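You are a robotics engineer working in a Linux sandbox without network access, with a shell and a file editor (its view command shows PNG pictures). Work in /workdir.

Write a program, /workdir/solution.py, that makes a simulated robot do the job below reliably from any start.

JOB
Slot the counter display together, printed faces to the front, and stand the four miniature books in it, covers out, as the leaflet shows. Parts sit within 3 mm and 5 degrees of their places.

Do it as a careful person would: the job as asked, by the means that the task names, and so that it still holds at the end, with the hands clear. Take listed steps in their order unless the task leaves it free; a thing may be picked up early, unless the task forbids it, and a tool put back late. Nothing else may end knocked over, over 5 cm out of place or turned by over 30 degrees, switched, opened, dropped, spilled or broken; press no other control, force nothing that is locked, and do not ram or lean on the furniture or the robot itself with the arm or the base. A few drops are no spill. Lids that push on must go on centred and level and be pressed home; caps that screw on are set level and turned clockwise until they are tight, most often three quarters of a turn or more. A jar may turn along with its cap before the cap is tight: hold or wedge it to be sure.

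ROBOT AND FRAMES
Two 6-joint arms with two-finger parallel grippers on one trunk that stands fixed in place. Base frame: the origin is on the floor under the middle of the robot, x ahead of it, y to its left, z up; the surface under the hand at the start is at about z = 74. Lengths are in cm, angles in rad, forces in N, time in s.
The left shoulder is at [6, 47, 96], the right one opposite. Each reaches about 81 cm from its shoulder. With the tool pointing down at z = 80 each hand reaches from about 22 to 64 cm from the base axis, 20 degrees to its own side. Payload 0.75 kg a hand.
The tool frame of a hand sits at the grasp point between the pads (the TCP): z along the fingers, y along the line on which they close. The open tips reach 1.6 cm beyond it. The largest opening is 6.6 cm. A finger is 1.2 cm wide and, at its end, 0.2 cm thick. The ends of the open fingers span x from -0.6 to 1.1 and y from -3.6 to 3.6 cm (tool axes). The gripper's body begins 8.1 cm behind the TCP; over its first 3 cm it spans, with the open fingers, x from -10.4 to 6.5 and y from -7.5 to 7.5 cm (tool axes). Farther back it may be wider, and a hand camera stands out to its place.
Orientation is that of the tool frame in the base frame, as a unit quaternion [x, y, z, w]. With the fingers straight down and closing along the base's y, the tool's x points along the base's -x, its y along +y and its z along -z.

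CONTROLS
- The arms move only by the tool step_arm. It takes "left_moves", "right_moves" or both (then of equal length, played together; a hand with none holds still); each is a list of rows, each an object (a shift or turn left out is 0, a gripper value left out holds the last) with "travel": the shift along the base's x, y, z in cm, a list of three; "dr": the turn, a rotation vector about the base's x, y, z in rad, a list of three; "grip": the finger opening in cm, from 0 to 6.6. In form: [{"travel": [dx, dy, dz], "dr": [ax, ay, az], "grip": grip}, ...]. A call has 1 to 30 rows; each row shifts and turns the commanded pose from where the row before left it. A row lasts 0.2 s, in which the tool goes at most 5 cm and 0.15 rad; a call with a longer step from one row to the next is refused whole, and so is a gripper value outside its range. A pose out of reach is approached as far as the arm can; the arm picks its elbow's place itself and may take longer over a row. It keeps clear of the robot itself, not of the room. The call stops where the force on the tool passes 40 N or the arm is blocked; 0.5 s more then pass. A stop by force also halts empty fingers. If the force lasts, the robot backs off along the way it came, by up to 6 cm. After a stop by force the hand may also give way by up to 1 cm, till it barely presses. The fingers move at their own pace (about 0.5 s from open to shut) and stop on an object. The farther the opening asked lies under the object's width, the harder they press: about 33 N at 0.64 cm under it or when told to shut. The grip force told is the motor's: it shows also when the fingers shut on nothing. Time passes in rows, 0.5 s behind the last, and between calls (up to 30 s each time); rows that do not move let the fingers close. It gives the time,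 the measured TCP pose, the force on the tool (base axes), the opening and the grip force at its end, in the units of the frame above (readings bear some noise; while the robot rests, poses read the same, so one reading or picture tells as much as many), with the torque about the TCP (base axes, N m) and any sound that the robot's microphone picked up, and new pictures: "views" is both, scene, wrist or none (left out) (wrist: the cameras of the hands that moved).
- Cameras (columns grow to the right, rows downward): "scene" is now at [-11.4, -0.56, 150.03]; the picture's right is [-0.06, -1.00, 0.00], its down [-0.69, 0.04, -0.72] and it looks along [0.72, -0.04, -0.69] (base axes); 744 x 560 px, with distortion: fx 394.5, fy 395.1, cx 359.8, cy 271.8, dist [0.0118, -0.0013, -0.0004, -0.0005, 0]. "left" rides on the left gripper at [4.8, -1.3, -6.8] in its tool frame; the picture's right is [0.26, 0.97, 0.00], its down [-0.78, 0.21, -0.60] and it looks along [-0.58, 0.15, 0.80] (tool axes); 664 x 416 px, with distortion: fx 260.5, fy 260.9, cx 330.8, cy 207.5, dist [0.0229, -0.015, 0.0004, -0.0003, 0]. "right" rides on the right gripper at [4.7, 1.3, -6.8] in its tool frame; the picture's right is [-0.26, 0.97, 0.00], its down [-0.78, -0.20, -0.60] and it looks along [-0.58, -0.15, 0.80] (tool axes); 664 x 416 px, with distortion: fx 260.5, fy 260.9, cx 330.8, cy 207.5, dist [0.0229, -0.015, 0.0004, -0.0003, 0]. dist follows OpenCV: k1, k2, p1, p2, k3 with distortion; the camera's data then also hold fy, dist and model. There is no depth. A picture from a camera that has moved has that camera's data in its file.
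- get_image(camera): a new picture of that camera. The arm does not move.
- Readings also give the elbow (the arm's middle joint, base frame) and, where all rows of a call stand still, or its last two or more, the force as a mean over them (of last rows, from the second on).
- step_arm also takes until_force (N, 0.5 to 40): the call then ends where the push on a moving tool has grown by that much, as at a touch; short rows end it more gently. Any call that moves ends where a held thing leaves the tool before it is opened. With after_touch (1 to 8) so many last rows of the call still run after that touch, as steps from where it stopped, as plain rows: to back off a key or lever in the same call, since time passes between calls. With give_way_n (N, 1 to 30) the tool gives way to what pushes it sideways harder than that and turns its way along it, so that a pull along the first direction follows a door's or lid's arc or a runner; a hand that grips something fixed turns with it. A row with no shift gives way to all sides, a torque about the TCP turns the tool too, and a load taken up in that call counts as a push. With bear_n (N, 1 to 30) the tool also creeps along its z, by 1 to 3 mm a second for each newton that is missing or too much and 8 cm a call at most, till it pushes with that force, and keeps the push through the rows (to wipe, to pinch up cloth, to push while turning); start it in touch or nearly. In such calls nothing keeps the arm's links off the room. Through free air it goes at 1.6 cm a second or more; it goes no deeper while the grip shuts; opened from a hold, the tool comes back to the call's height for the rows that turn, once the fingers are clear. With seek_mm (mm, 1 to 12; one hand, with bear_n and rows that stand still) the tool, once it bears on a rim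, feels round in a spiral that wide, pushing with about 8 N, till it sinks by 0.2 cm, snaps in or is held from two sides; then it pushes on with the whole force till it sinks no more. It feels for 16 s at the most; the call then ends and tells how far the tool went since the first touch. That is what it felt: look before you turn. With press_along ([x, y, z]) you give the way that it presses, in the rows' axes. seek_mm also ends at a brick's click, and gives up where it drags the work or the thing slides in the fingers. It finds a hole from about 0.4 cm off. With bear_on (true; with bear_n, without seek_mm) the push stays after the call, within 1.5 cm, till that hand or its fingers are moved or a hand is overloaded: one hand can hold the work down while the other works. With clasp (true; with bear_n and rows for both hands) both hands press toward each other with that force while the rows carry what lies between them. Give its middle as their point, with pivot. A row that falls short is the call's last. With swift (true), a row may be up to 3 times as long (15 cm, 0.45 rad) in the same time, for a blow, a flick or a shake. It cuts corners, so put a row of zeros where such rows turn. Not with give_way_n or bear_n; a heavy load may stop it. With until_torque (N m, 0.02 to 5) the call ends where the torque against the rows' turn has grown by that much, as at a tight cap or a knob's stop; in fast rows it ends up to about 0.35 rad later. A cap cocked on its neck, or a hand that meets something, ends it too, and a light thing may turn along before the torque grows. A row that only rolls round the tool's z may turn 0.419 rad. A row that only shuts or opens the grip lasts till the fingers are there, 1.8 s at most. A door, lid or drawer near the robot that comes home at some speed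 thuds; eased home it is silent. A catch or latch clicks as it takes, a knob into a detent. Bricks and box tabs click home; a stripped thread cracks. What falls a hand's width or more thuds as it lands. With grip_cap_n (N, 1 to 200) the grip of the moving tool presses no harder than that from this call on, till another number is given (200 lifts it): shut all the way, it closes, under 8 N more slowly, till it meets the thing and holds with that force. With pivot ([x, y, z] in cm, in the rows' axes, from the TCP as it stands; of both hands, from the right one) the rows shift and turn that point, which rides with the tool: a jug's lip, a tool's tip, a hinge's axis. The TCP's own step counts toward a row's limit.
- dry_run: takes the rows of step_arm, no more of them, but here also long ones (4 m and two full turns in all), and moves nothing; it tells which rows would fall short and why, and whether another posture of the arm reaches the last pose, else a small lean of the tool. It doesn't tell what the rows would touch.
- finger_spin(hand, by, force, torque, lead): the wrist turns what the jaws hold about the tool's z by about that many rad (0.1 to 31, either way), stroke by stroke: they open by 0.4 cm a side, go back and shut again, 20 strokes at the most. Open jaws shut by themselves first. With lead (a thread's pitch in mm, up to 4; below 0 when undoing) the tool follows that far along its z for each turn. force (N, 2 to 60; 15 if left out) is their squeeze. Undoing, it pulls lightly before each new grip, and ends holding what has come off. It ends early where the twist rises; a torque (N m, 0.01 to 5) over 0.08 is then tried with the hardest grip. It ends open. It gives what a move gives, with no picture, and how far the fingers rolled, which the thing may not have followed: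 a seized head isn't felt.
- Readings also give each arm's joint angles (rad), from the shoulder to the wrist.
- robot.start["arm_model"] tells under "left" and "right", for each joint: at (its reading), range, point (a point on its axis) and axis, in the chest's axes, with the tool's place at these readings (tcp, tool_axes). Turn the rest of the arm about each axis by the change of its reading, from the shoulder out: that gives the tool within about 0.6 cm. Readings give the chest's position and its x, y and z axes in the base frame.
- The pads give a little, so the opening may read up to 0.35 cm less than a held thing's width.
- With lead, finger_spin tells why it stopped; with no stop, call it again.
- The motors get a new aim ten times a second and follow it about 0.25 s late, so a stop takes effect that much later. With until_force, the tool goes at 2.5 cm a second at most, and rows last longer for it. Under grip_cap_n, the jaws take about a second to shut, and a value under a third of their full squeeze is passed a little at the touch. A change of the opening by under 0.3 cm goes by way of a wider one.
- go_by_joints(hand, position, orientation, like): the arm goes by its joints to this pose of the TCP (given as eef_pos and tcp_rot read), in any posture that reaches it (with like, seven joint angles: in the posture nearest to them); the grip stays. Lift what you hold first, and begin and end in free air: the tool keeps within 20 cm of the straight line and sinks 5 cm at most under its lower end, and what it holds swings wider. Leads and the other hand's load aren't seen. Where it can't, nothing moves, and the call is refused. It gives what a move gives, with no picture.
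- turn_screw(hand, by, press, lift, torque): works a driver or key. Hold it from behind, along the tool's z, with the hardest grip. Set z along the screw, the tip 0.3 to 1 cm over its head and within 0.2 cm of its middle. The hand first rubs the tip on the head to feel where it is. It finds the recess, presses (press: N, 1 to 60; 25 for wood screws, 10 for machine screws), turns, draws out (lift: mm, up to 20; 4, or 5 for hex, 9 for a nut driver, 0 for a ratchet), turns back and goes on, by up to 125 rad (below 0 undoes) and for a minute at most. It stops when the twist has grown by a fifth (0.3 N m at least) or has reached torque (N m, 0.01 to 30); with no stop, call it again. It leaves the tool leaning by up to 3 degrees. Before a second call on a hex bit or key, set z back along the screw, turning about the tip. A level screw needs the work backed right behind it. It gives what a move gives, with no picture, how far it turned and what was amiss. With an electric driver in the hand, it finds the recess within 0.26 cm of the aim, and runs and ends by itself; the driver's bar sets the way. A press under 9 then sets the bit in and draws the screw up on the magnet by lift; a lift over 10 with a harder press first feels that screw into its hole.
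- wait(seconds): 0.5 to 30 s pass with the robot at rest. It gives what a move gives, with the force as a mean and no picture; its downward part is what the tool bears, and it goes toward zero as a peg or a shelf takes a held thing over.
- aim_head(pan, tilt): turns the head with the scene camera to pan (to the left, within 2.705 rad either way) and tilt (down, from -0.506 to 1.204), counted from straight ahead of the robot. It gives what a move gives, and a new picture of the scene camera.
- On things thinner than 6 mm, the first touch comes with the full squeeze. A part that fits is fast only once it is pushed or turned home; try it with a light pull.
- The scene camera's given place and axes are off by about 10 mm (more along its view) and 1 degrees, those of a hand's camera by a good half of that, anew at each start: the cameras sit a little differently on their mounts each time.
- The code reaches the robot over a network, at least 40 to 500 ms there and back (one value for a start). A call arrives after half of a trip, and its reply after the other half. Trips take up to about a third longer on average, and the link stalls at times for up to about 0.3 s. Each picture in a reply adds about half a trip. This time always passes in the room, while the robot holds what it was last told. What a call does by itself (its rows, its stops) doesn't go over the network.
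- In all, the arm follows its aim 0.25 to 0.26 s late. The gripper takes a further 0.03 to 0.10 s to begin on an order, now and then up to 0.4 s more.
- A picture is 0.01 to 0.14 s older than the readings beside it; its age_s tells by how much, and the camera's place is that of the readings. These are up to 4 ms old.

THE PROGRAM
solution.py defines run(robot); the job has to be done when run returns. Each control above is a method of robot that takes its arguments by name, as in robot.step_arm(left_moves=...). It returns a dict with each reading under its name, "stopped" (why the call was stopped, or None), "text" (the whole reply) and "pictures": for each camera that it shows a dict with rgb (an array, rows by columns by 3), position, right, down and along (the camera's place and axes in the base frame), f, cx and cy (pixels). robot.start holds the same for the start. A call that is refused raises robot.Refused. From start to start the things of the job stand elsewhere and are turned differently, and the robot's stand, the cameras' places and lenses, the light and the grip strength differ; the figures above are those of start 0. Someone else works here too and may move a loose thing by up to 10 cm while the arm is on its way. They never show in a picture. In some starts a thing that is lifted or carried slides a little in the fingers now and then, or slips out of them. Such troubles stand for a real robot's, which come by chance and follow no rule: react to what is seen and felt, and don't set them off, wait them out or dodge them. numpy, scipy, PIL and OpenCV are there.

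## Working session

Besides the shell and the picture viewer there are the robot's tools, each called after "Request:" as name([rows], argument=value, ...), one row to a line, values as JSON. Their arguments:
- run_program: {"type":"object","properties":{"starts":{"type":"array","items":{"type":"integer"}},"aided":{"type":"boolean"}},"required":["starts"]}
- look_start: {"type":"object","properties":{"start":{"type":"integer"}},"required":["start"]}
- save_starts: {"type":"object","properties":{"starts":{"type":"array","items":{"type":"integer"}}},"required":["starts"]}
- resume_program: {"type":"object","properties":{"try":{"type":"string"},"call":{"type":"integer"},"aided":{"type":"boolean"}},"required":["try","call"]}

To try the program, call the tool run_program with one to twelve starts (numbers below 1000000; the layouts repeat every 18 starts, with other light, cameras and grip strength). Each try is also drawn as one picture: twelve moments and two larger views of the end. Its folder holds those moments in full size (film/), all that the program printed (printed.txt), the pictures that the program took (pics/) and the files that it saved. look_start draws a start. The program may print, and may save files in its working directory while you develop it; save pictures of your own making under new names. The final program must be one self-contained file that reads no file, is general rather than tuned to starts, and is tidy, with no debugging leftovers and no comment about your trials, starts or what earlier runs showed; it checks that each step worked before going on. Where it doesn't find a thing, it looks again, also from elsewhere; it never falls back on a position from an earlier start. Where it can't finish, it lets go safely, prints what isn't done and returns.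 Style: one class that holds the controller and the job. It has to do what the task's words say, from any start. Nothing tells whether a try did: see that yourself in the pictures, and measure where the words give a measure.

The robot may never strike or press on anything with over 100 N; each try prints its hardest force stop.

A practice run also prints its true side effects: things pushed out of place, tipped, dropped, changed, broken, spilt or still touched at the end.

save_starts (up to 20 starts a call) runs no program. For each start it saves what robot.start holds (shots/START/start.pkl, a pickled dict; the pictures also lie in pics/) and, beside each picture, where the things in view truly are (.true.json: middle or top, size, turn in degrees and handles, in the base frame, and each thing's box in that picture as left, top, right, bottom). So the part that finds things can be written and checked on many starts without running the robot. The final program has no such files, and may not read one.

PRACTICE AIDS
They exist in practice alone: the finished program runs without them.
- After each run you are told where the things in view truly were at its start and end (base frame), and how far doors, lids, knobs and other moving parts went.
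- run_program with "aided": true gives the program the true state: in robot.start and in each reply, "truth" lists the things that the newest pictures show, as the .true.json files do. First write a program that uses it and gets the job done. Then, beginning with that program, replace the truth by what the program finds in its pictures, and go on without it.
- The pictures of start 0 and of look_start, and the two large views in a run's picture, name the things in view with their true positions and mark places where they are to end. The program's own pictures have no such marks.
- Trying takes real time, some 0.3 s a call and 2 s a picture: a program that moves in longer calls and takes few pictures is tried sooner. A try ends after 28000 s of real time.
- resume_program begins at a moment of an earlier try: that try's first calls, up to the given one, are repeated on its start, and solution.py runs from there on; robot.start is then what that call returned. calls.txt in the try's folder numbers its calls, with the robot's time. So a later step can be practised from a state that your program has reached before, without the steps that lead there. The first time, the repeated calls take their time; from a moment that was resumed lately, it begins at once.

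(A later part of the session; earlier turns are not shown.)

```bash
cd /workdir && ls -la . src && wc -l src/*.py && cat src/a_geom.py
```

```text
.:
total 148
drwxr-xr-x  8 agent agent 4096 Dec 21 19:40 .
drwxr-xr-x 22 root  root  4096 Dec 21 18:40 ..
-rw-r--r--  1 agent agent 2928 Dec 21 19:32 dev.py
-rw-r--r--  1 agent agent  465 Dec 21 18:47 e1.py
-rw-r--r--  1 agent agent 1948 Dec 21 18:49 e2.py
-rw-r--r--  1 agent agent 1069 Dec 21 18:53 e3.py
-rw-r--r--  1 agent agent 2104 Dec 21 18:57 e4.py
-rw-r--r--  1 agent agent 2096 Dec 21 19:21 e5.py
-rw-r--r--  1 agent agent 1769 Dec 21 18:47 explib.py
-rw-r--r--  1 agent agent 4196 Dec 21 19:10 fingcal.py
-rw-r--r--  1 agent agent 3773 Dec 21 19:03 geo.py
-rw-r--r--  1 agent agent 1216 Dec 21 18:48 kin.py
-rwxr-xr-x  1 agent agent   52 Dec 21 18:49 mk.sh
drwxr-xr-x  2 agent agent 4096 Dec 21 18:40 pics
drwxr-xr-x 12 agent agent 4096 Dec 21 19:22 runs
-rw-r--r--  1 agent agent  719 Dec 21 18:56 sheet.py
drwxr-xr-x 20 agent agent 4096 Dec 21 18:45 shots
-rw-r--r--  1 agent agent 5081 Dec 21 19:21 solution.py
drwxr-xr-x  2 agent agent 4096 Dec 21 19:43 src
drwxr-xr-x  3 agent agent 4096 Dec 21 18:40 start0
-rw-r--r--  1 agent agent 1023 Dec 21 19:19 t1.py
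-rw-r--r--  1 agent agent  794 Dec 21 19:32 t10.py
-rw-r--r--  1 agent agent 1699 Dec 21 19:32 t11.py
-rw-r--r--  1 agent agent 1048 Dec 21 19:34 t12.py
-rw-r--r--  1 agent agent 1224 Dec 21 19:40 t13.py
-rw-r--r--  1 agent agent  449 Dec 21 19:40 t14.py
-rw-r--r--  1 agent agent  581 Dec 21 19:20 t2.py
-rw-r--r--  1 agent agent 1140 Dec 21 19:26 t3.py
-rw-r--r--  1 agent agent 1045 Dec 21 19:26 t4.py
-rw-r--r--  1 agent agent  394 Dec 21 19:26 t5.py
-rw-r--r--  1 agent agent  445 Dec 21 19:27 t6.py
-rw-r--r--  1 agent agent  703 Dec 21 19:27 t7.py
-rw-r--r--  1 agent agent  935 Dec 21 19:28 t8.py
-rw-r--r--  1 agent agent 1430 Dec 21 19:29 t9.py
drwxr-xr-x  2 agent agent 4096 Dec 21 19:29 tmp

src:
total 88
drwxr-xr-x 2 agent agent  4096 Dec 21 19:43 .
drwxr-xr-x 8 agent agent  4096 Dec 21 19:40 ..
-rw-r--r-- 1 agent agent 11883 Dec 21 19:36 a_geom.py
-rw-r--r-- 1 agent agent  9750 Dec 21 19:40 b_vision.py
-rw-r--r-- 1 agent agent  7800 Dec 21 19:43 c_fit.py
-rw-r--r-- 1 agent agent  5544 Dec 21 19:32 d_arm.py
-rw-r--r-- 1 agent agent  5361 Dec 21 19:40 e_search.py
-rw-r--r-- 1 agent agent  4804 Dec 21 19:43 f_plan.py
-rw-r--r-- 1 agent agent 21670 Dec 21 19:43 g_core.py
  253 src/a_geom.py
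  190 src/b_vision.py
  144 src/c_fit.py
  116 src/d_arm.py
   96 src/e_search.py
  105 src/f_plan.py
  399 src/g_core.py
 1303 total
"""Slots the counter display together and stands the four books in it.

Lengths are in cm.  A pose is a 4 x 4 matrix.  A part's own axes have x to the
right, y to the back and z up, with the origin under the middle of its foot.
"""
from types import SimpleNamespace as Record

import cv2
import numpy as np
from scipy.spatial.transform import Rotation

TABLE_Z = 74.0
BOARD = 0.8
SPACING = 0.15
DEG = np.pi / 180
HANDS = ("left", "right")
BOOKS = ("red", "green", "yellow", "blue")


# ---------------------------------------------------------------- poses

def shift(x=0.0, y=0.0, z=0.0):
    return twist([x, y, z, 0, 0, 0])


def turn(x=0.0, y=0.0, z=0.0):
    """The pose of a rotation vector that is given in degrees."""
    return twist([0, 0, 0, x * DEG, y * DEG, z * DEG])


def twist(six):
    pose = np.eye(4)
    pose[:3, :3] = cv2.Rodrigues(np.array(six[3:], float))[0]
    pose[:3, 3] = six[:3]
    return pose


def rotvec(matrix):
    return Rotation.from_matrix(matrix[:3, :3]).as_rotvec()


def untwist(pose):
    return np.concatenate([pose[:3, 3], rotvec(pose)])


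def inverse(pose):
    back = np.eye(4)
    back[:3, :3] = pose[:3, :3].T
    back[:3, 3] = -pose[:3, 3] @ pose[:3, :3]
    return back


def carry(pose, points):
    return np.asarray(points, float) @ pose[:3, :3].T + pose[:3, 3]


def yaw_of(pose):
    return np.arctan2(pose[1, 0], pose[0, 0]) / DEG


def wrap(degrees):
    return (degrees + 180) % 360 - 180


def spread(x, y, z, about_x, about_y, about_z):
    """Standard deviations of a pose, given in cm and degrees."""
    return np.array([x, y, z, about_x * DEG, about_y * DEG, about_z * DEG])


# ---------------------------------------------------------------- shapes

# Log brightness (facing up), redness and blueness, relative to the table.
PAINTS = {
    "table": (0.0, 0.0, 0.0), "room": (-0.6, 0.0, 0.0),
    "plinth": (-0.57, 0.16, 0.31), "bevel": (-0.75, 0.16, 0.31), "slot": (-1.3, 0.15, 0.3),
    "violet": (-0.12, 0.25, 0.22), "pink": (0.05, 0.37, 0.17), "teal": (-0.33, -0.54, 0.28),
    "gold": (-0.17, 0.22, -0.95), "wood": (-0.78, 0.25, -0.35), "rim": (0.05, 0.12, 0.08),
    "step": (0.2, 0.04, 0.1), "clip": (-0.05, 0.06, -0.04), "pages": (0.13, 0.07, -0.16),
    "dot": (0.1, 0.05, -0.05), "spot": (-0.25, 0.15, 0.3),
    "red": (-0.82, 0.92, -0.65), "green": (-0.5, -0.38, -0.15),
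    "yellow": (-0.25, 0.18, -1.1), "blue": (-0.55, -0.29, 0.55),
}
SHADE = 0.55
LIGHT = 0.35


def tone(paint, up):
    """The colour to expect of a face whose normal has this upward part."""
    return np.array(PAINTS[paint]) - [SHADE * (1 - max(up, -0.3)), 0, 0]


def prism(outline, front, back, paints):
    """An anticlockwise outline in x and z, drawn out from y = front to back.

    paints are those of the front and of the back, and a function that gives
    the paint of the wall between two points of the outline."""
    outline = [tuple(point) for point in outline]
    sides = list(zip(outline, outline[1:] + outline[:1]))
    faces, edges = [], []
    cuts = sorted({x for x, _ in outline})
    for a, b in zip(cuts, cuts[1:]):
        spans = [np.interp([a, b], *zip(*sorted(side))) for side in sides
                 if min(side)[0] <= a and max(side)[0] >= b]
        low, high = sorted(spans, key=sum)
        strip = [(a, low[0]), (b, low[1]), (b, high[1]), (a, high[0])]
        faces.append(([(x, front, z) for x, z in strip], paints[0]))
        faces.append(([(x, back, z) for x, z in strip[::-1]], paints[1]))
    for p, q in sides:
        wall = [(p[0], front, p[1]), (p[0], back, p[1]), (q[0], back, q[1]), (q[0], front, q[1])]
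        faces.append((wall, paints[2](p, q)))
        edges += [(wall[0], wall[3]), (wall[1], wall[2]), (wall[0], wall[1])]
    return faces, edges


def block(xs, ys, zs, paint, front=None, left=None):
    outline = [(xs[0], zs[0]), (xs[1], zs[0]), (xs[1], zs[1]), (xs[0], zs[1])]
    walls = lambda p, q: left if left and p[0] == q[0] == xs[0] else paint
    return prism(outline, *ys, (front or paint, front or paint, walls))


def card(outline, paint, back=None):
    return prism(outline, -0.15, 0.15, (paint, back or paint, lambda p, q: "rim"))


def solid(pieces, boxes=None, dots=(), dot_paints=None, marks=None):
    """Faces for casting rays, points along the edges for fitting, boxes to keep clear of.

    marks are spots, their normal and two paints: they show the first paint,
    and the spots that lie opposite show the second."""
    quads = np.array([quad for faces, _ in pieces for quad, _ in faces], float)
    normals = np.cross(quads[:, 2] - quads[:, 0], quads[:, 3] - quads[:, 1])
    areas = np.linalg.norm(normals, axis=1) / 2
    points, ways, order, line = [], [], [], []
    for number, (a, b) in enumerate(np.array([e for _, edges in pieces for e in edges], float)):
        length = np.linalg.norm(b - a)
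        count = int(max(1, length // SPACING))
        points.append(a + np.outer((np.arange(count) + 0.5) / count, b - a))
        ways.append(np.tile((b - a) / length, (count, 1)))
        order.append(np.arange(count) - count // 2)
        line.append(np.full(count, number))
    printed = sum(map(len, points))
    angles = np.arange(16) * np.pi / 8
    for x, z in dots:
        points.append(np.c_[x + 0.55 * np.cos(angles), np.full(16, -0.151), z + 0.55 * np.sin(angles)])
        ways.append(np.c_[-np.sin(angles), np.zeros(16), np.cos(angles)])
        order.append(np.arange(16))
        line.append(np.full(16, len(line)))
    points, order = np.vstack(points), np.concatenate(order)
    printed = np.arange(len(points)) >= printed
    low, high = quads.min((0, 1)), quads.max((0, 1))
    return Record(
        quads=quads, normals=normals / (2 * areas[:, None]), areas=areas,
        paints=np.array([PAINTS[paint] for faces, _ in pieces for _, paint in faces]),
        points=points, ways=np.vstack(ways), order=order, line=np.concatenate(line),
        printed=printed, dot_paints=dot_paints, marks=marks, low=low, high=high,
        boxes=np.array(boxes or [(low, high)], float), rim=points[(order % 8 == 0) & ~printed])


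def cross_panel(height, slot, paint, rows, dot):
    outline = [(-9, 0)]
    for x in (-7.5, 7.5):
        outline += [(x - 0.33, 0), (x - 0.18, 0.15), (x - 0.18, slot),
                    (x + 0.18, slot), (x + 0.18, 0.15), (x + 0.33, 0)]
    outline += [(9, 0), (9, height - 0.4), (8.6, height), (-8.6, height), (-9, height - 0.4)]
    dots = [(x, height - 1.6 - 3 * row) for x in np.linspace(-6.5, 6.5, 7) for row in range(rows)]
    return solid([card(outline, paint, "violet")], dots=dots, dot_paints=(dot, paint))


def make_shapes():
    groove = [(-10, 0), (10, 0), (10, 2)]
    for x in (7.5, -7.5):
        groove += [(x + 0.33, 2), (x + 0.18, 1.85), (x + 0.18, 0.6),
                   (x - 0.18, 0.6), (x - 0.18, 1.85), (x - 0.33, 2)]
    groove.append((-10, 2))
    walls = lambda p, q: ("plinth" if {p[1], q[1]} <= {0, 2} else "bevel" if 2 in (p[1], q[1]) else "slot")
    side = [(-5.8, 0), (5.8, 0), (6, 0.2), (6, 15.2), (5.8, 15.4), (4.15, 15.4), (3.98, 15.23),
            (3.98, 9.9), (3.62, 9.9), (3.62, 15.23), (3.45, 15.4), (-0.45, 9.35), (-0.62, 9.18),
            (-0.62, 5.95), (-0.98, 5.95), (-0.98, 9.18), (-1.15, 9.35), (-4.2, 5.0), (-4.37, 4.83),
            (-4.37, 3.2), (-4.73, 3.2), (-4.73, 4.83), (-4.9, 5.0), (-6, 5.0), (-6, 0.2)]
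    sign = [(-7.5, 2), (7.5, 2), (7.5, 6.8), (7.15, 7.65), (6.3, 8), (-6.3, 8), (-7.15, 7.65), (-7.5, 6.8)]

    def rails(x, y, long, gap, top, across=True):
        spans = [(-gap / 2 - 0.4, -gap / 2), (gap / 2, gap / 2 + 0.4)]
        if across:
            return [block((x - long, x + long), (y + a, y + b), (BOARD, top), "wood") for a, b in spans]
        return [block((x + a, x + b), (y - long, y + long), (BOARD, top), "wood") for a, b in spans]

    shapes = {
        "plinth": solid([prism(groove, -6.06, 6.06, ("plinth", "plinth", walls)),
                         block((-10, 10), (-7.3, -6.06), (0, 2), "plinth"),
                         block((-10, 10), (6.06, 7.3), (0, 2), "plinth"),
                         block((-6, 6), (-7.32, -7.3), (0.45, 1.55), "gold")],
                        marks=(corners(np.linspace(-5, 5, 11), [-7.33], [0.85, 1.15]), (0, -1, 0), "gold", "plinth")),
        "step": solid([block((-7.2, 7.2), (-2, 2), (0, 6), "step")]),
        "back": cross_panel(17, 8.5, "pink", 5, "spot"),
        "middle": cross_panel(8.8, 4.55, "teal", 3, "dot"),
        "lip": cross_panel(3.6, 1.8, "pink", 1, "dot"),
        "header": solid([card(sign, "gold", "violet"),
                         block((-3.5, 3.5), (-0.45, -0.18), (0, 2.8), "clip"),
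                         block((-3.5, 3.5), (0.18, 0.45), (0, 2.8), "clip")]),
        "side holder": solid([block((-10, 10), (-13.5, 13.5), (0, BOARD), "wood")]
                             + rails(-3.5, 6, 5, 0.38, 2.2, False) + rails(3.5, 6, 5, 0.38, 2.2, False),
                             [((-10, -13.5, 0), (10, 13.5, BOARD)), ((-4.2, 1, 0), (4.2, 11, 2.2))]),
        "cross holder": solid([block((-10, 10), (-15, 15), (0, BOARD), "wood")]
                              + rails(0, -13, 6, 0.38, 2) + rails(0, 0.5, 2.5, 1.0, 2)
                              + rails(0, 6.8, 6, 0.38, 2) + rails(0, 12.2, 6, 0.38, 2),
                              [((-10, -15, 0), (10, 15, BOARD)), ((-6, -13.7, 0), (6, -12.3, 2)), ((-6, -0.5, 0), (6, 13, 2))]),
    }
    stairs = [((x, -0.15, 0), (6, 0.15, z)) for x, z in
              ((-6, 5), (-4.2, 6.4), (-3.2, 7.9), (-2.2, 9.4), (-0.45, 10.9), (0.5, 12.4), (1.5, 13.9), (2.5, 15.4))]
    shapes["left side"] = shapes["right side"] = solid([card(side, "violet")], stairs)
    for book in BOOKS:
        spine = corners([-2.81], [-0.5, 0, 0.5], np.linspace(1, 7.2, 8))
        shapes[book] = solid([block((-2.8, 2.8), (-1.1, 1.1), (0, 8.2), "pages", book, book)],
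                             marks=(spine, (-1, 0, 0), book, "pages"))
    return shapes


def finger_points(gap, sign):
    """The corners of a finger's blade and of its root, in the tool's axes."""
    blade = [(0.78, 0, 1.73), (-0.2, 0, 1.73), (0.78, 0.22, 1.73), (-0.2, 0.22, 1.73),
             (1.64, 0.43, -2.5), (1.64, 2.03, -2.5), (-1.73, 0.43, -2.5), (-1.73, 2.03, -2.5)]
    root = [(x, y, z) for x, z in ((1.7, -2.5), (2.75, -3.5), (2.95, -4.6), (2.7, -6.2), (2.0, -8.1),
                                   (-1.73, -2.5), (-2.64, -5), (-2.64, -8.1))
            for y in (0.43 - 0.1 * (z + 2.5), 2.2 - 0.25 * max(z + 2.5, -3))]
    return [(np.array(part) + [0, gap / 2, 0]) * [1, sign, 1] for part in (blade, root)]


def finger_shape(gap):
    """The three edges of each finger that its own camera sees in outline."""
    lines = [((0.78, 0, 1.735), (-0.197, 0, 1.735), 0.25, 0.75, 5),
             ((-0.197, 0, 1.735), (-2.638, 0.68, -5), 0.06, 0.8, 20),
             ((0.781, 0.216, 1.735), (1.642, 2.035, -2.5), 0.06, 0.8, 20)]
    points, ways, inner = [], [], []
    for sign in (1, -1):
        for a, b, first, last, count in lines:
            along = np.linspace(first, last, count)[:, None]
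            spots = (np.add(a, along * np.subtract(b, a)) + [0, gap / 2, 0]) * [1, sign, 1]
            points.append(spots)
            ways.append(np.tile(np.subtract(b, a) * [1, sign, 1], (count, 1)))
            inner.append(np.c_[np.full(count, 0.2), np.full(count, sign * (gap / 2 + 0.4)), spots[:, 2] - 0.6])
    line = np.concatenate([np.full(len(spots), number) for number, spots in enumerate(points)])
    return np.vstack(points), np.vstack(ways), np.vstack(inner), line


def corners(xs, ys, zs):
    return np.array([(x, y, z) for x in xs for y in ys for z in zs], float)


HAND_BOXES = np.array([[(-2.4, -7.5, -11.2), (2.4, 7.5, -8.1)],
                       [(-3, -3.5, -22), (3, 3.5, -11)],
                       [(-10.6, -2.3, -15.5), (-3, 2.3, -9.8)],
                       [(2.4, -2.5, -9.0), (6.5, 2.5, -6.5)]])
```

```bash
cd /workdir && cat src/b_vision.py src/c_fit.py
```

```text
# ---------------------------------------------------------------- pictures

def develop(picture):
    """A picture with its lens data, and its colours in the terms of PAINTS."""
    rgb = picture["rgb"].astype(np.float32)
    logs = np.log(rgb + 4)
    mix = np.array([[1 / 3, 1 / 3, 1 / 3], [1, -1, 0], [-0.5, -0.5, 1]], np.float32)
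    colours = cv2.transform(logs, mix)
    few = cv2.blur(colours, (5, 5))[2::5, 2::5].reshape(-1, 3)
    bright = few[few[:, 0] > np.percentile(few[:, 0], 55)]
    white = np.zeros(3)
    for reach in (0.2, 0.12, 0.07, 0.05):
        grey = bright[np.hypot(*(bright - white)[:, 1:].T) < reach]
        if len(grey) > 30:
            white = np.array([np.percentile(grey[:, 0], 65), *np.median(grey[:, 1:], 0)])
    return Record(rgb=rgb, colours=colours - white.astype(np.float32), size=np.array(rgb.shape[1::-1]),
                  focal=np.array([picture["f"], picture.get("fy", picture["f"])]),
                  centre=np.array([picture["cx"], picture["cy"]]),
                  dist=np.array(picture.get("dist", np.zeros(5)), float), maps={})


def camera_pose(picture):
    pose = np.eye(4)
    axes = np.array([picture["right"], picture["down"], picture["along"]], float).T
    pose[:3, :3] = Rotation.from_matrix(axes).as_matrix()
    pose[:3, 3] = picture["position"]
    return pose


def project(view, points):
    """The pixels of points that are given in the camera's axes."""
    flat = points[..., :2] / np.maximum(points[..., 2:], 0.05)
    x, y = flat[..., 0], flat[..., 1]
    square = np.minimum(x * x + y * y, 3.0)
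    k1, k2, p1, p2 = view.dist[:4]
    bent = flat * (1 + square * (k1 + k2 * square))[..., None]
    bent[..., 0] += 2 * p1 * np.clip(x * y, -2, 2) + p2 * (square + 2 * np.minimum(x * x, 3))
    bent[..., 1] += 2 * p2 * np.clip(x * y, -2, 2) + p1 * (square + 2 * np.minimum(y * y, 3))
    return bent * view.focal + view.centre


def within(view, pixels, margin):
    return np.all((pixels > margin) & (pixels < view.size - 1 - margin), axis=-1)


def lookup(image, pixels):
    pixels = pixels.astype(np.float32)
    return cv2.remap(image, pixels[..., 0], pixels[..., 1], cv2.INTER_LINEAR, borderMode=cv2.BORDER_REPLICATE)


def hull_mask(view, hulls):
    """Where convex things, given by their corners in the camera's axes, show."""
    mask = np.zeros(view.size[::-1], np.uint8)
    steps = np.linspace(0, 1, 9)[:, None, None, None]
    for hull in hulls:
        if hull[:, 2].min() < 1:
            hull = (hull[:, None] * steps + hull[None] * (1 - steps)).reshape(-1, 3)
        hull = hull[hull[:, 2] > 0.4]
        if len(hull) > 2:
            outline = cv2.convexHull(np.round(project(view, hull)).astype(np.int32))
            cv2.fillConvexPoly(mask, outline, 1)
    return mask


def cast(bodies, camera, rays):
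    """The depth and the expected colour of what rays (x, y, 1) meet first.

    bodies are pairs of a shape and its pose in the camera's axes."""
    up = camera[2, :3]
    slope = rays @ up
    depth = np.where(slope < -1e-3, (TABLE_Z - camera[2, 3]) / np.minimum(slope, -1e-3), 1e4)
    spot = camera[:2, 3] + depth[:, None] * (rays @ camera[:2, :3].T)
    on_table = (spot[:, 0] > 24) & (spot[:, 0] < 90) & (np.abs(spot[:, 1]) < 70)
    colour = np.where(on_table[:, None], PAINTS["table"], PAINTS["room"])
    for shape, pose in bodies:
        quads, normals = carry(pose, shape.quads), shape.normals @ pose[:3, :3].T
        offsets = np.einsum("fi,fi->f", quads[:, 0], normals)
        facing = np.flatnonzero((offsets < 0) & (quads[..., 2].max(1) > 0))
        chosen = np.arange(len(rays))
        if len(facing) and quads[..., 2].min() > 0.1:
            flat = (quads[..., :2] / quads[..., 2:]).reshape(-1, 2)
            chosen = np.flatnonzero(np.all((rays[:, :2] >= flat.min(0)) & (rays[:, :2] <= flat.max(0)), 1))
        if not len(facing) or not len(chosen):
            continue
        quads = quads[facing]
        walls = np.cross(np.roll(quads, -1, 1), quads).transpose(1, 2, 0)
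        ray, face = np.nonzero((rays[chosen] @ walls).min(0) >= 0)
        ray, face = chosen[ray], facing[face]
        far = offsets[face] / np.minimum(np.einsum("ni,ni->n", rays[ray], normals[face]), -1e-9)
        order = np.argsort(-far)
        order = order[far[order] < depth[ray[order]]]
        ray, face = ray[order], face[order]
        depth[ray] = far[order]
        colour[ray] = shape.paints[face]
        colour[ray, 0] -= SHADE * (1 - np.maximum(normals[face] @ up, -0.3))
    return depth, colour


def image_normals(view, points, ways):
    """The normals of edges in the picture, and their pixels for each cm."""
    run = (ways[:, :2] - points[:, :2] / points[:, 2:] * ways[:, 2:]) / points[:, 2:] * view.focal[0]
    pace = np.linalg.norm(run, axis=1) + 1e-6
    return np.c_[run[:, 1], -run[:, 0]] / pace[:, None], pace


def visible_edges(view, camera, bodies, wanted, pitch):
    """Points on the edges of the wanted bodies that the camera should see.

    They lie about pitch pixels apart and come with the colours that are to be
    expected before and behind the edge."""
    found = []
    for number, name in enumerate(wanted):
        shape, pose = bodies[name]
        points = carry(pose, shape.points)
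        normal, pace = image_normals(view, points, shape.ways @ pose[:3, :3].T)
        stride = 2 ** np.clip(np.round(np.log2(pitch / (pace * SPACING))), 0, np.where(shape.printed, 2, 6))
        legible = (pace > 2.5 * view.aside) & (pose[:3, 1] @ pose[:3, 3] > 0)
        keep = ((shape.order % stride == 0) & (legible | ~shape.printed) & (points[:, 2] > 2)
                & within(view, project(view, points), 3))
        found.append([column[keep] for column in (np.full(len(keep), name), shape.line + 1000 * number,
                                                  points, normal, shape.printed)])
    name, line, points, normal, printed = columns = [np.concatenate(column) for column in zip(*found)]
    if len(name):
        keep = lookup(view.hidden, project(view, points)[:, None])[:, 0] == 0
        keep &= cast(bodies.values(), camera, points / points[:, 2:])[0] > points[:, 2] - 0.03
        name, line, points, normal, printed = (column[keep] for column in columns)
    rays, beside = points / points[:, 2:], np.c_[normal, np.zeros(len(name))] * view.aside / view.focal[0]
    before, behind = np.split(cast(bodies.values(), camera, np.vstack([rays - beside, rays + beside]))[1], 2)
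    for owner in np.unique(name[printed]):
        dots = printed & (name == owner)
        behind[dots], before[dots] = (tone(paint, 0) for paint in bodies[owner][0].dot_paints)
    keep = np.linalg.norm((behind - before) * [LIGHT, 1, 1], axis=1) > 0.08
    return Record(name=name[keep], line=line[keep], points=points[keep], normal=normal[keep],
                  before=before[keep], behind=behind[keep])


def edge_scores(view, edges, pixels):
    """How well the picture shows each expected edge at pixels along its normal."""
    weights = np.array([LIGHT, 1, 1], np.float32)
    along_edge = edges.normal[:, None, ::-1] * [1.0, -1.0]
    line = sum(lookup(view.colours, pixels + step * along_edge) for step in (-1, 0, 1)) / 3 * weights
    line = cv2.blur(line, (3, 1))
    before, behind = line[:, :-8], line[:, 8:]
    want_before, want_behind = ((side * weights).astype(np.float32)[:, None] for side in (edges.before, edges.behind))
    want, rise = want_behind - want_before, behind - before
    size = np.linalg.norm(want, axis=2)
    along = np.maximum((rise * want).sum(2) / size, 0)
    agree = along / (np.linalg.norm(rise, axis=2) + 0.01)
    misfit = (((before - want_before) ** 2).sum(2) + ((behind - want_behind) ** 2).sum(2)) / (0.1 + 0.25 * size) ** 2
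    score = np.tanh(along / (0.05 + 0.3 * size)) * agree ** 2 / (1 + (misfit / 3) ** 2)
    return score * (lookup(view.hidden, pixels[:, 4:-4]) == 0)


def finger_edges(view, tool, hand):
    """Points on the outline of the camera's own fingers, with outward normals."""
    points, ways, inner, line = finger_shape(view.gap)
    points = carry(tool, points)
    normal, _ = image_normals(view, points, ways @ tool[:3, :3].T)
    outward = project(view, points) - project(view, carry(tool, inner))
    normal *= np.sign((outward * normal).sum(1))[:, None]
    return Record(name=np.full(len(points), hand), line=line, points=points, normal=normal)


def finger_scores(view, edges, pixels):
    """How well a black finger ends at pixels along each normal."""
    line = cv2.blur(lookup(view.colours, pixels), (3, 1))
    before, behind = line[:, :-8], line[:, 8:]
    black = (before[..., 0] < -0.9) & (np.linalg.norm(before[..., 1:], axis=2) < 0.3)
    return black * np.tanh(np.maximum(behind[..., 0] - np.maximum(before[..., 0], -1.7), 0) / 0.6)


def edge_peaks(view, pixels, steps, score):
    """The places where the colour changes most steeply, with their scores."""
    raw = cv2.blur(lookup(view.rgb, pixels), (3, 1))
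    steep = np.linalg.norm(raw[:, 5:-3] - raw[:, 3:-5], axis=2)
    left, middle, right = steep[:, :-2], steep[:, 1:-1], steep[:, 2:]
    fine = 0.5 * (left - right) / np.minimum(left - 2 * middle + right, -1e-3)
    places = steps[1:-1] + (steps[1] - steps[0]) * np.clip(fine, -0.5, 0.5)
    worth = score[:, 1:-1] * (middle > left) * (middle >= right) * middle / (middle + 2)
    best = np.argsort(-worth, axis=1)[:, :4]
    return np.take_along_axis(places, best, 1), np.take_along_axis(worth, best, 1)


def edge_pull(view, camera, points, normal):
    """Pixels along the normal for each cm that points move along the base's axes."""
    sideways = normal * view.focal / points[:, 2:]
    inward = -(sideways * points[:, :2]).sum(1) / points[:, 2]
    return np.c_[sideways, inward] @ camera[:3, :3].T


# ---------------------------------------------------------------- fitting

def frame(pose, parent=None, shape=None):
    return Record(pose=pose, parent=parent, shape=shape)


def lineage(frames, name):
    return [] if name is None else [name] + lineage(frames, frames[name].parent)


def placed(frames, name):
    """The pose of a frame in the base's axes."""
    return np.eye(4) if name is None else placed(frames, frames[name].parent) @ frames[name].pose


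def attach(frames, name, parent):
    frames[name].pose = inverse(placed(frames, parent)) @ placed(frames, name)
    frames[name].parent = parent


def slopes_of(frames, view, edges, free):
    """Pixels that each edge point moves along its normal with the free frames."""
    camera = placed(frames, view.camera)
    pull, spots = edge_pull(view, camera, edges.points, edges.normal), carry(camera, edges.points)
    names, owner = np.unique(edges.name, return_inverse=True)
    slopes = [np.zeros((len(pull), 0))]
    for name in free:
        pose = placed(frames, name)
        moved = np.array([name in lineage(frames, other) for other in names], float)[owner]
        moved -= name in lineage(frames, view.camera)
        slopes += [part @ pose[:3, :3] * moved[:, None] for part in (pull, np.cross(spots - pose[:3, 3], pull))]
    return np.hstack(slopes)


def measure(frames, view, wanted, free, doubt, pitch):
    """Looks for the edges of the wanted things in one picture.

    doubt is a square root of the covariance of the free frames.  Where a hand
    is what is wanted, it is the outline of the camera's own fingers."""
    camera = placed(frames, view.camera)
    if wanted[0] in HANDS:
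        edges, scores = finger_edges(view, inverse(frames[view.camera].pose), wanted[0]), finger_scores
    else:
        bodies = {name: (part.shape, inverse(camera) @ placed(frames, name)) for name, part in frames.items() if part.shape}
        edges, scores = visible_edges(view, camera, bodies, wanted, pitch), edge_scores
    if not len(edges.name):
        return None
    slopes = slopes_of(frames, view, edges, free)
    reach = np.clip(2.5 * np.percentile(np.linalg.norm(slopes @ doubt, axis=1), 90) + 3, 4, 80)
    steps = np.arange(-np.ceil(3 * reach / view.aside) - 4, np.ceil(3 * reach / view.aside) + 5) * view.aside / 3
    pixels = project(view, edges.points)[:, None] + steps[:, None] * edges.normal[:, None]
    score = scores(view, edges, pixels) * within(view, pixels[:, 4:-4], 1)
    places, worth = edge_peaks(view, pixels, steps[4:-4], score)
    _, line, count = np.unique(edges.line, return_inverse=True, return_counts=True)
    return Record(name=edges.name, slopes=slopes, steps=steps[4:-4], score=score, places=places,
                  worth=worth, weight=1 / np.sqrt(1 + count[line] / 4), edges=edges, view=view)


def rough_step(sights, step, offset, doubt, random):
    """Adds to a step, within doubt, what puts most edge points on edges, by ever narrower sampling."""
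    rows = [np.abs(sight.slopes @ doubt).max(1) > 0.1 for sight in sights]
    parts = [(sight.slopes[chosen], sight.score[chosen].astype(np.float32), sight.weight[chosen], sight.steps)
             for sight, chosen in zip(sights, rows) if chosen.any()]
    if not parts:
        return step
    _, sizes, modes = np.linalg.svd(np.vstack([part[0] for part in parts]) @ doubt, full_matrices=False)
    modes = modes[sizes / np.sqrt(sum(map(np.sum, rows))) > 0.25]
    if not len(modes):
        return step
    doubt = doubt @ modes.T

    def merit(draws, root):
        total = -0.5 * ((draws + offset @ modes.T) ** 2).sum(1)
        for slopes, score, weight, steps in parts:
            stride = steps[1] - steps[0]
            blur = np.clip(0.3 * np.median(np.linalg.norm(slopes @ doubt @ root, axis=1)), 0.7, 5) / stride
            wide = cv2.GaussianBlur(cv2.dilate(score, np.ones((1, 2 * int(blur) + 1))), (6 * int(blur) + 3, 1), blur)
            columns = ((slopes @ doubt @ draws.T + (slopes @ step - steps[0])[:, None]) / stride).astype(np.float32)
            lines = np.repeat(np.arange(len(score), dtype=np.float32)[:, None], len(draws), 1)
            total += weight @ cv2.remap(wide, columns, lines, cv2.INTER_LINEAR)
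        return total

    ends = [np.zeros(len(modes))]
    for width in (1.4, 0.9, 0.4):
        mean, root = ends[0], np.eye(len(modes)) * width
        for _ in range(3 + len(modes)):
            draws = mean + random.standard_normal((40 + 50 * len(modes), len(modes))) @ root.T
            draws[0] = mean
            best = draws[np.argsort(-merit(draws, root))[:6 + 3 * len(modes)]]
            mean = best[:len(best) // 2].mean(0)
            root = np.linalg.cholesky(0.8 * np.cov(best.T).reshape(len(modes), -1) + 0.2 * root @ root.T)
        ends.append(mean)
    return step + doubt @ ends[np.argmax(merit(np.array(ends), 0 * root))]


def fine_step(sights, offset, sigma, widths):
    """The least-squares step onto the nearest edges, and its covariance."""
    slopes, places, worth, weight = (np.concatenate([getattr(sight, key) for sight in sights])
                                     for key in ("slopes", "places", "worth", "weight"))
    slopes = slopes * sigma
    step = np.zeros(len(sigma))
    for width in widths:
        share = worth * np.exp(-0.5 * ((places - (slopes @ step)[:, None]) / width) ** 2)
        share /= share.sum(1, keepdims=True) + 0.08
        trust = (share * worth).sum(1) * weight ** 2 / (0.6 * width) ** 2
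        aim = (share * places).sum(1) / (share.sum(1) + 1e-9)
        normal = slopes.T @ (slopes * trust[:, None]) + np.eye(len(sigma))
        step = np.linalg.solve(normal, slopes.T @ (trust * aim) - offset)
    return step * sigma, np.linalg.inv(normal) * np.outer(sigma, sigma)


def fit(frames, views, wanted, free, rough=(1.0, 0.4), pitch=7):
    """Moves the free frames till the wanted things lie on their edges in the pictures.

    free gives each frame's standard deviations about its own axes.  The result
    tells for each thing how many edge points should show, and what share does."""
    sigma = np.concatenate([np.maximum(free[name], 1e-6) for name in free])
    first = {name: frames[name].pose for name in free}
    moved, covariance = np.zeros(len(sigma)), np.diag(sigma ** 2)
    random = np.random.default_rng(0)
    stages = list(rough) + [(2.0, 1.6, 1.3, 1.1), (1.2, 1.0, 0.8, 0.8), (0.8, 0.7, 0.7)]
    for stage in stages:
        doubt = np.diag(sigma) * (stage if np.isscalar(stage) else 0)
        sights = [measure(frames, view, wanted, free, doubt, pitch * (1.5 if np.isscalar(stage) else 1)) for view in views]
        sights = [sight for sight in sights if sight]
        if not sights:
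            return Record(count=dict.fromkeys(wanted, 0), share=dict.fromkeys(wanted, 0.0), sigma=dict(free), sights=[])
        if np.isscalar(stage):
            step = np.zeros(len(sigma))
            for own in np.arange(len(sigma)).reshape(-1, 6):
                step = rough_step(sights, step, (moved / sigma)[own] * stage, doubt[:, own], random)
        else:
            step, covariance = fine_step(sights, moved / sigma, sigma, stage)
        moved += step
        for name, six in zip(free, moved.reshape(-1, 6)):
            frames[name].pose = first[name] @ twist(six)
    name = np.concatenate([sight.name for sight in sights])
    found = np.concatenate([(sight.worth * (np.abs(sight.places - (sight.slopes @ step)[:, None]) < 1.3)).max(1)
                            for sight in sights])
    return Record(count={key: int((name == key).sum()) for key in wanted},
                  share={key: float(np.minimum(found[name == key] / 0.4, 1).sum() / max((name == key).sum(), 1)) for key in wanted},
                  sigma=dict(zip(free, np.sqrt(np.diag(covariance)).reshape(-1, 6))), sights=sights)
```

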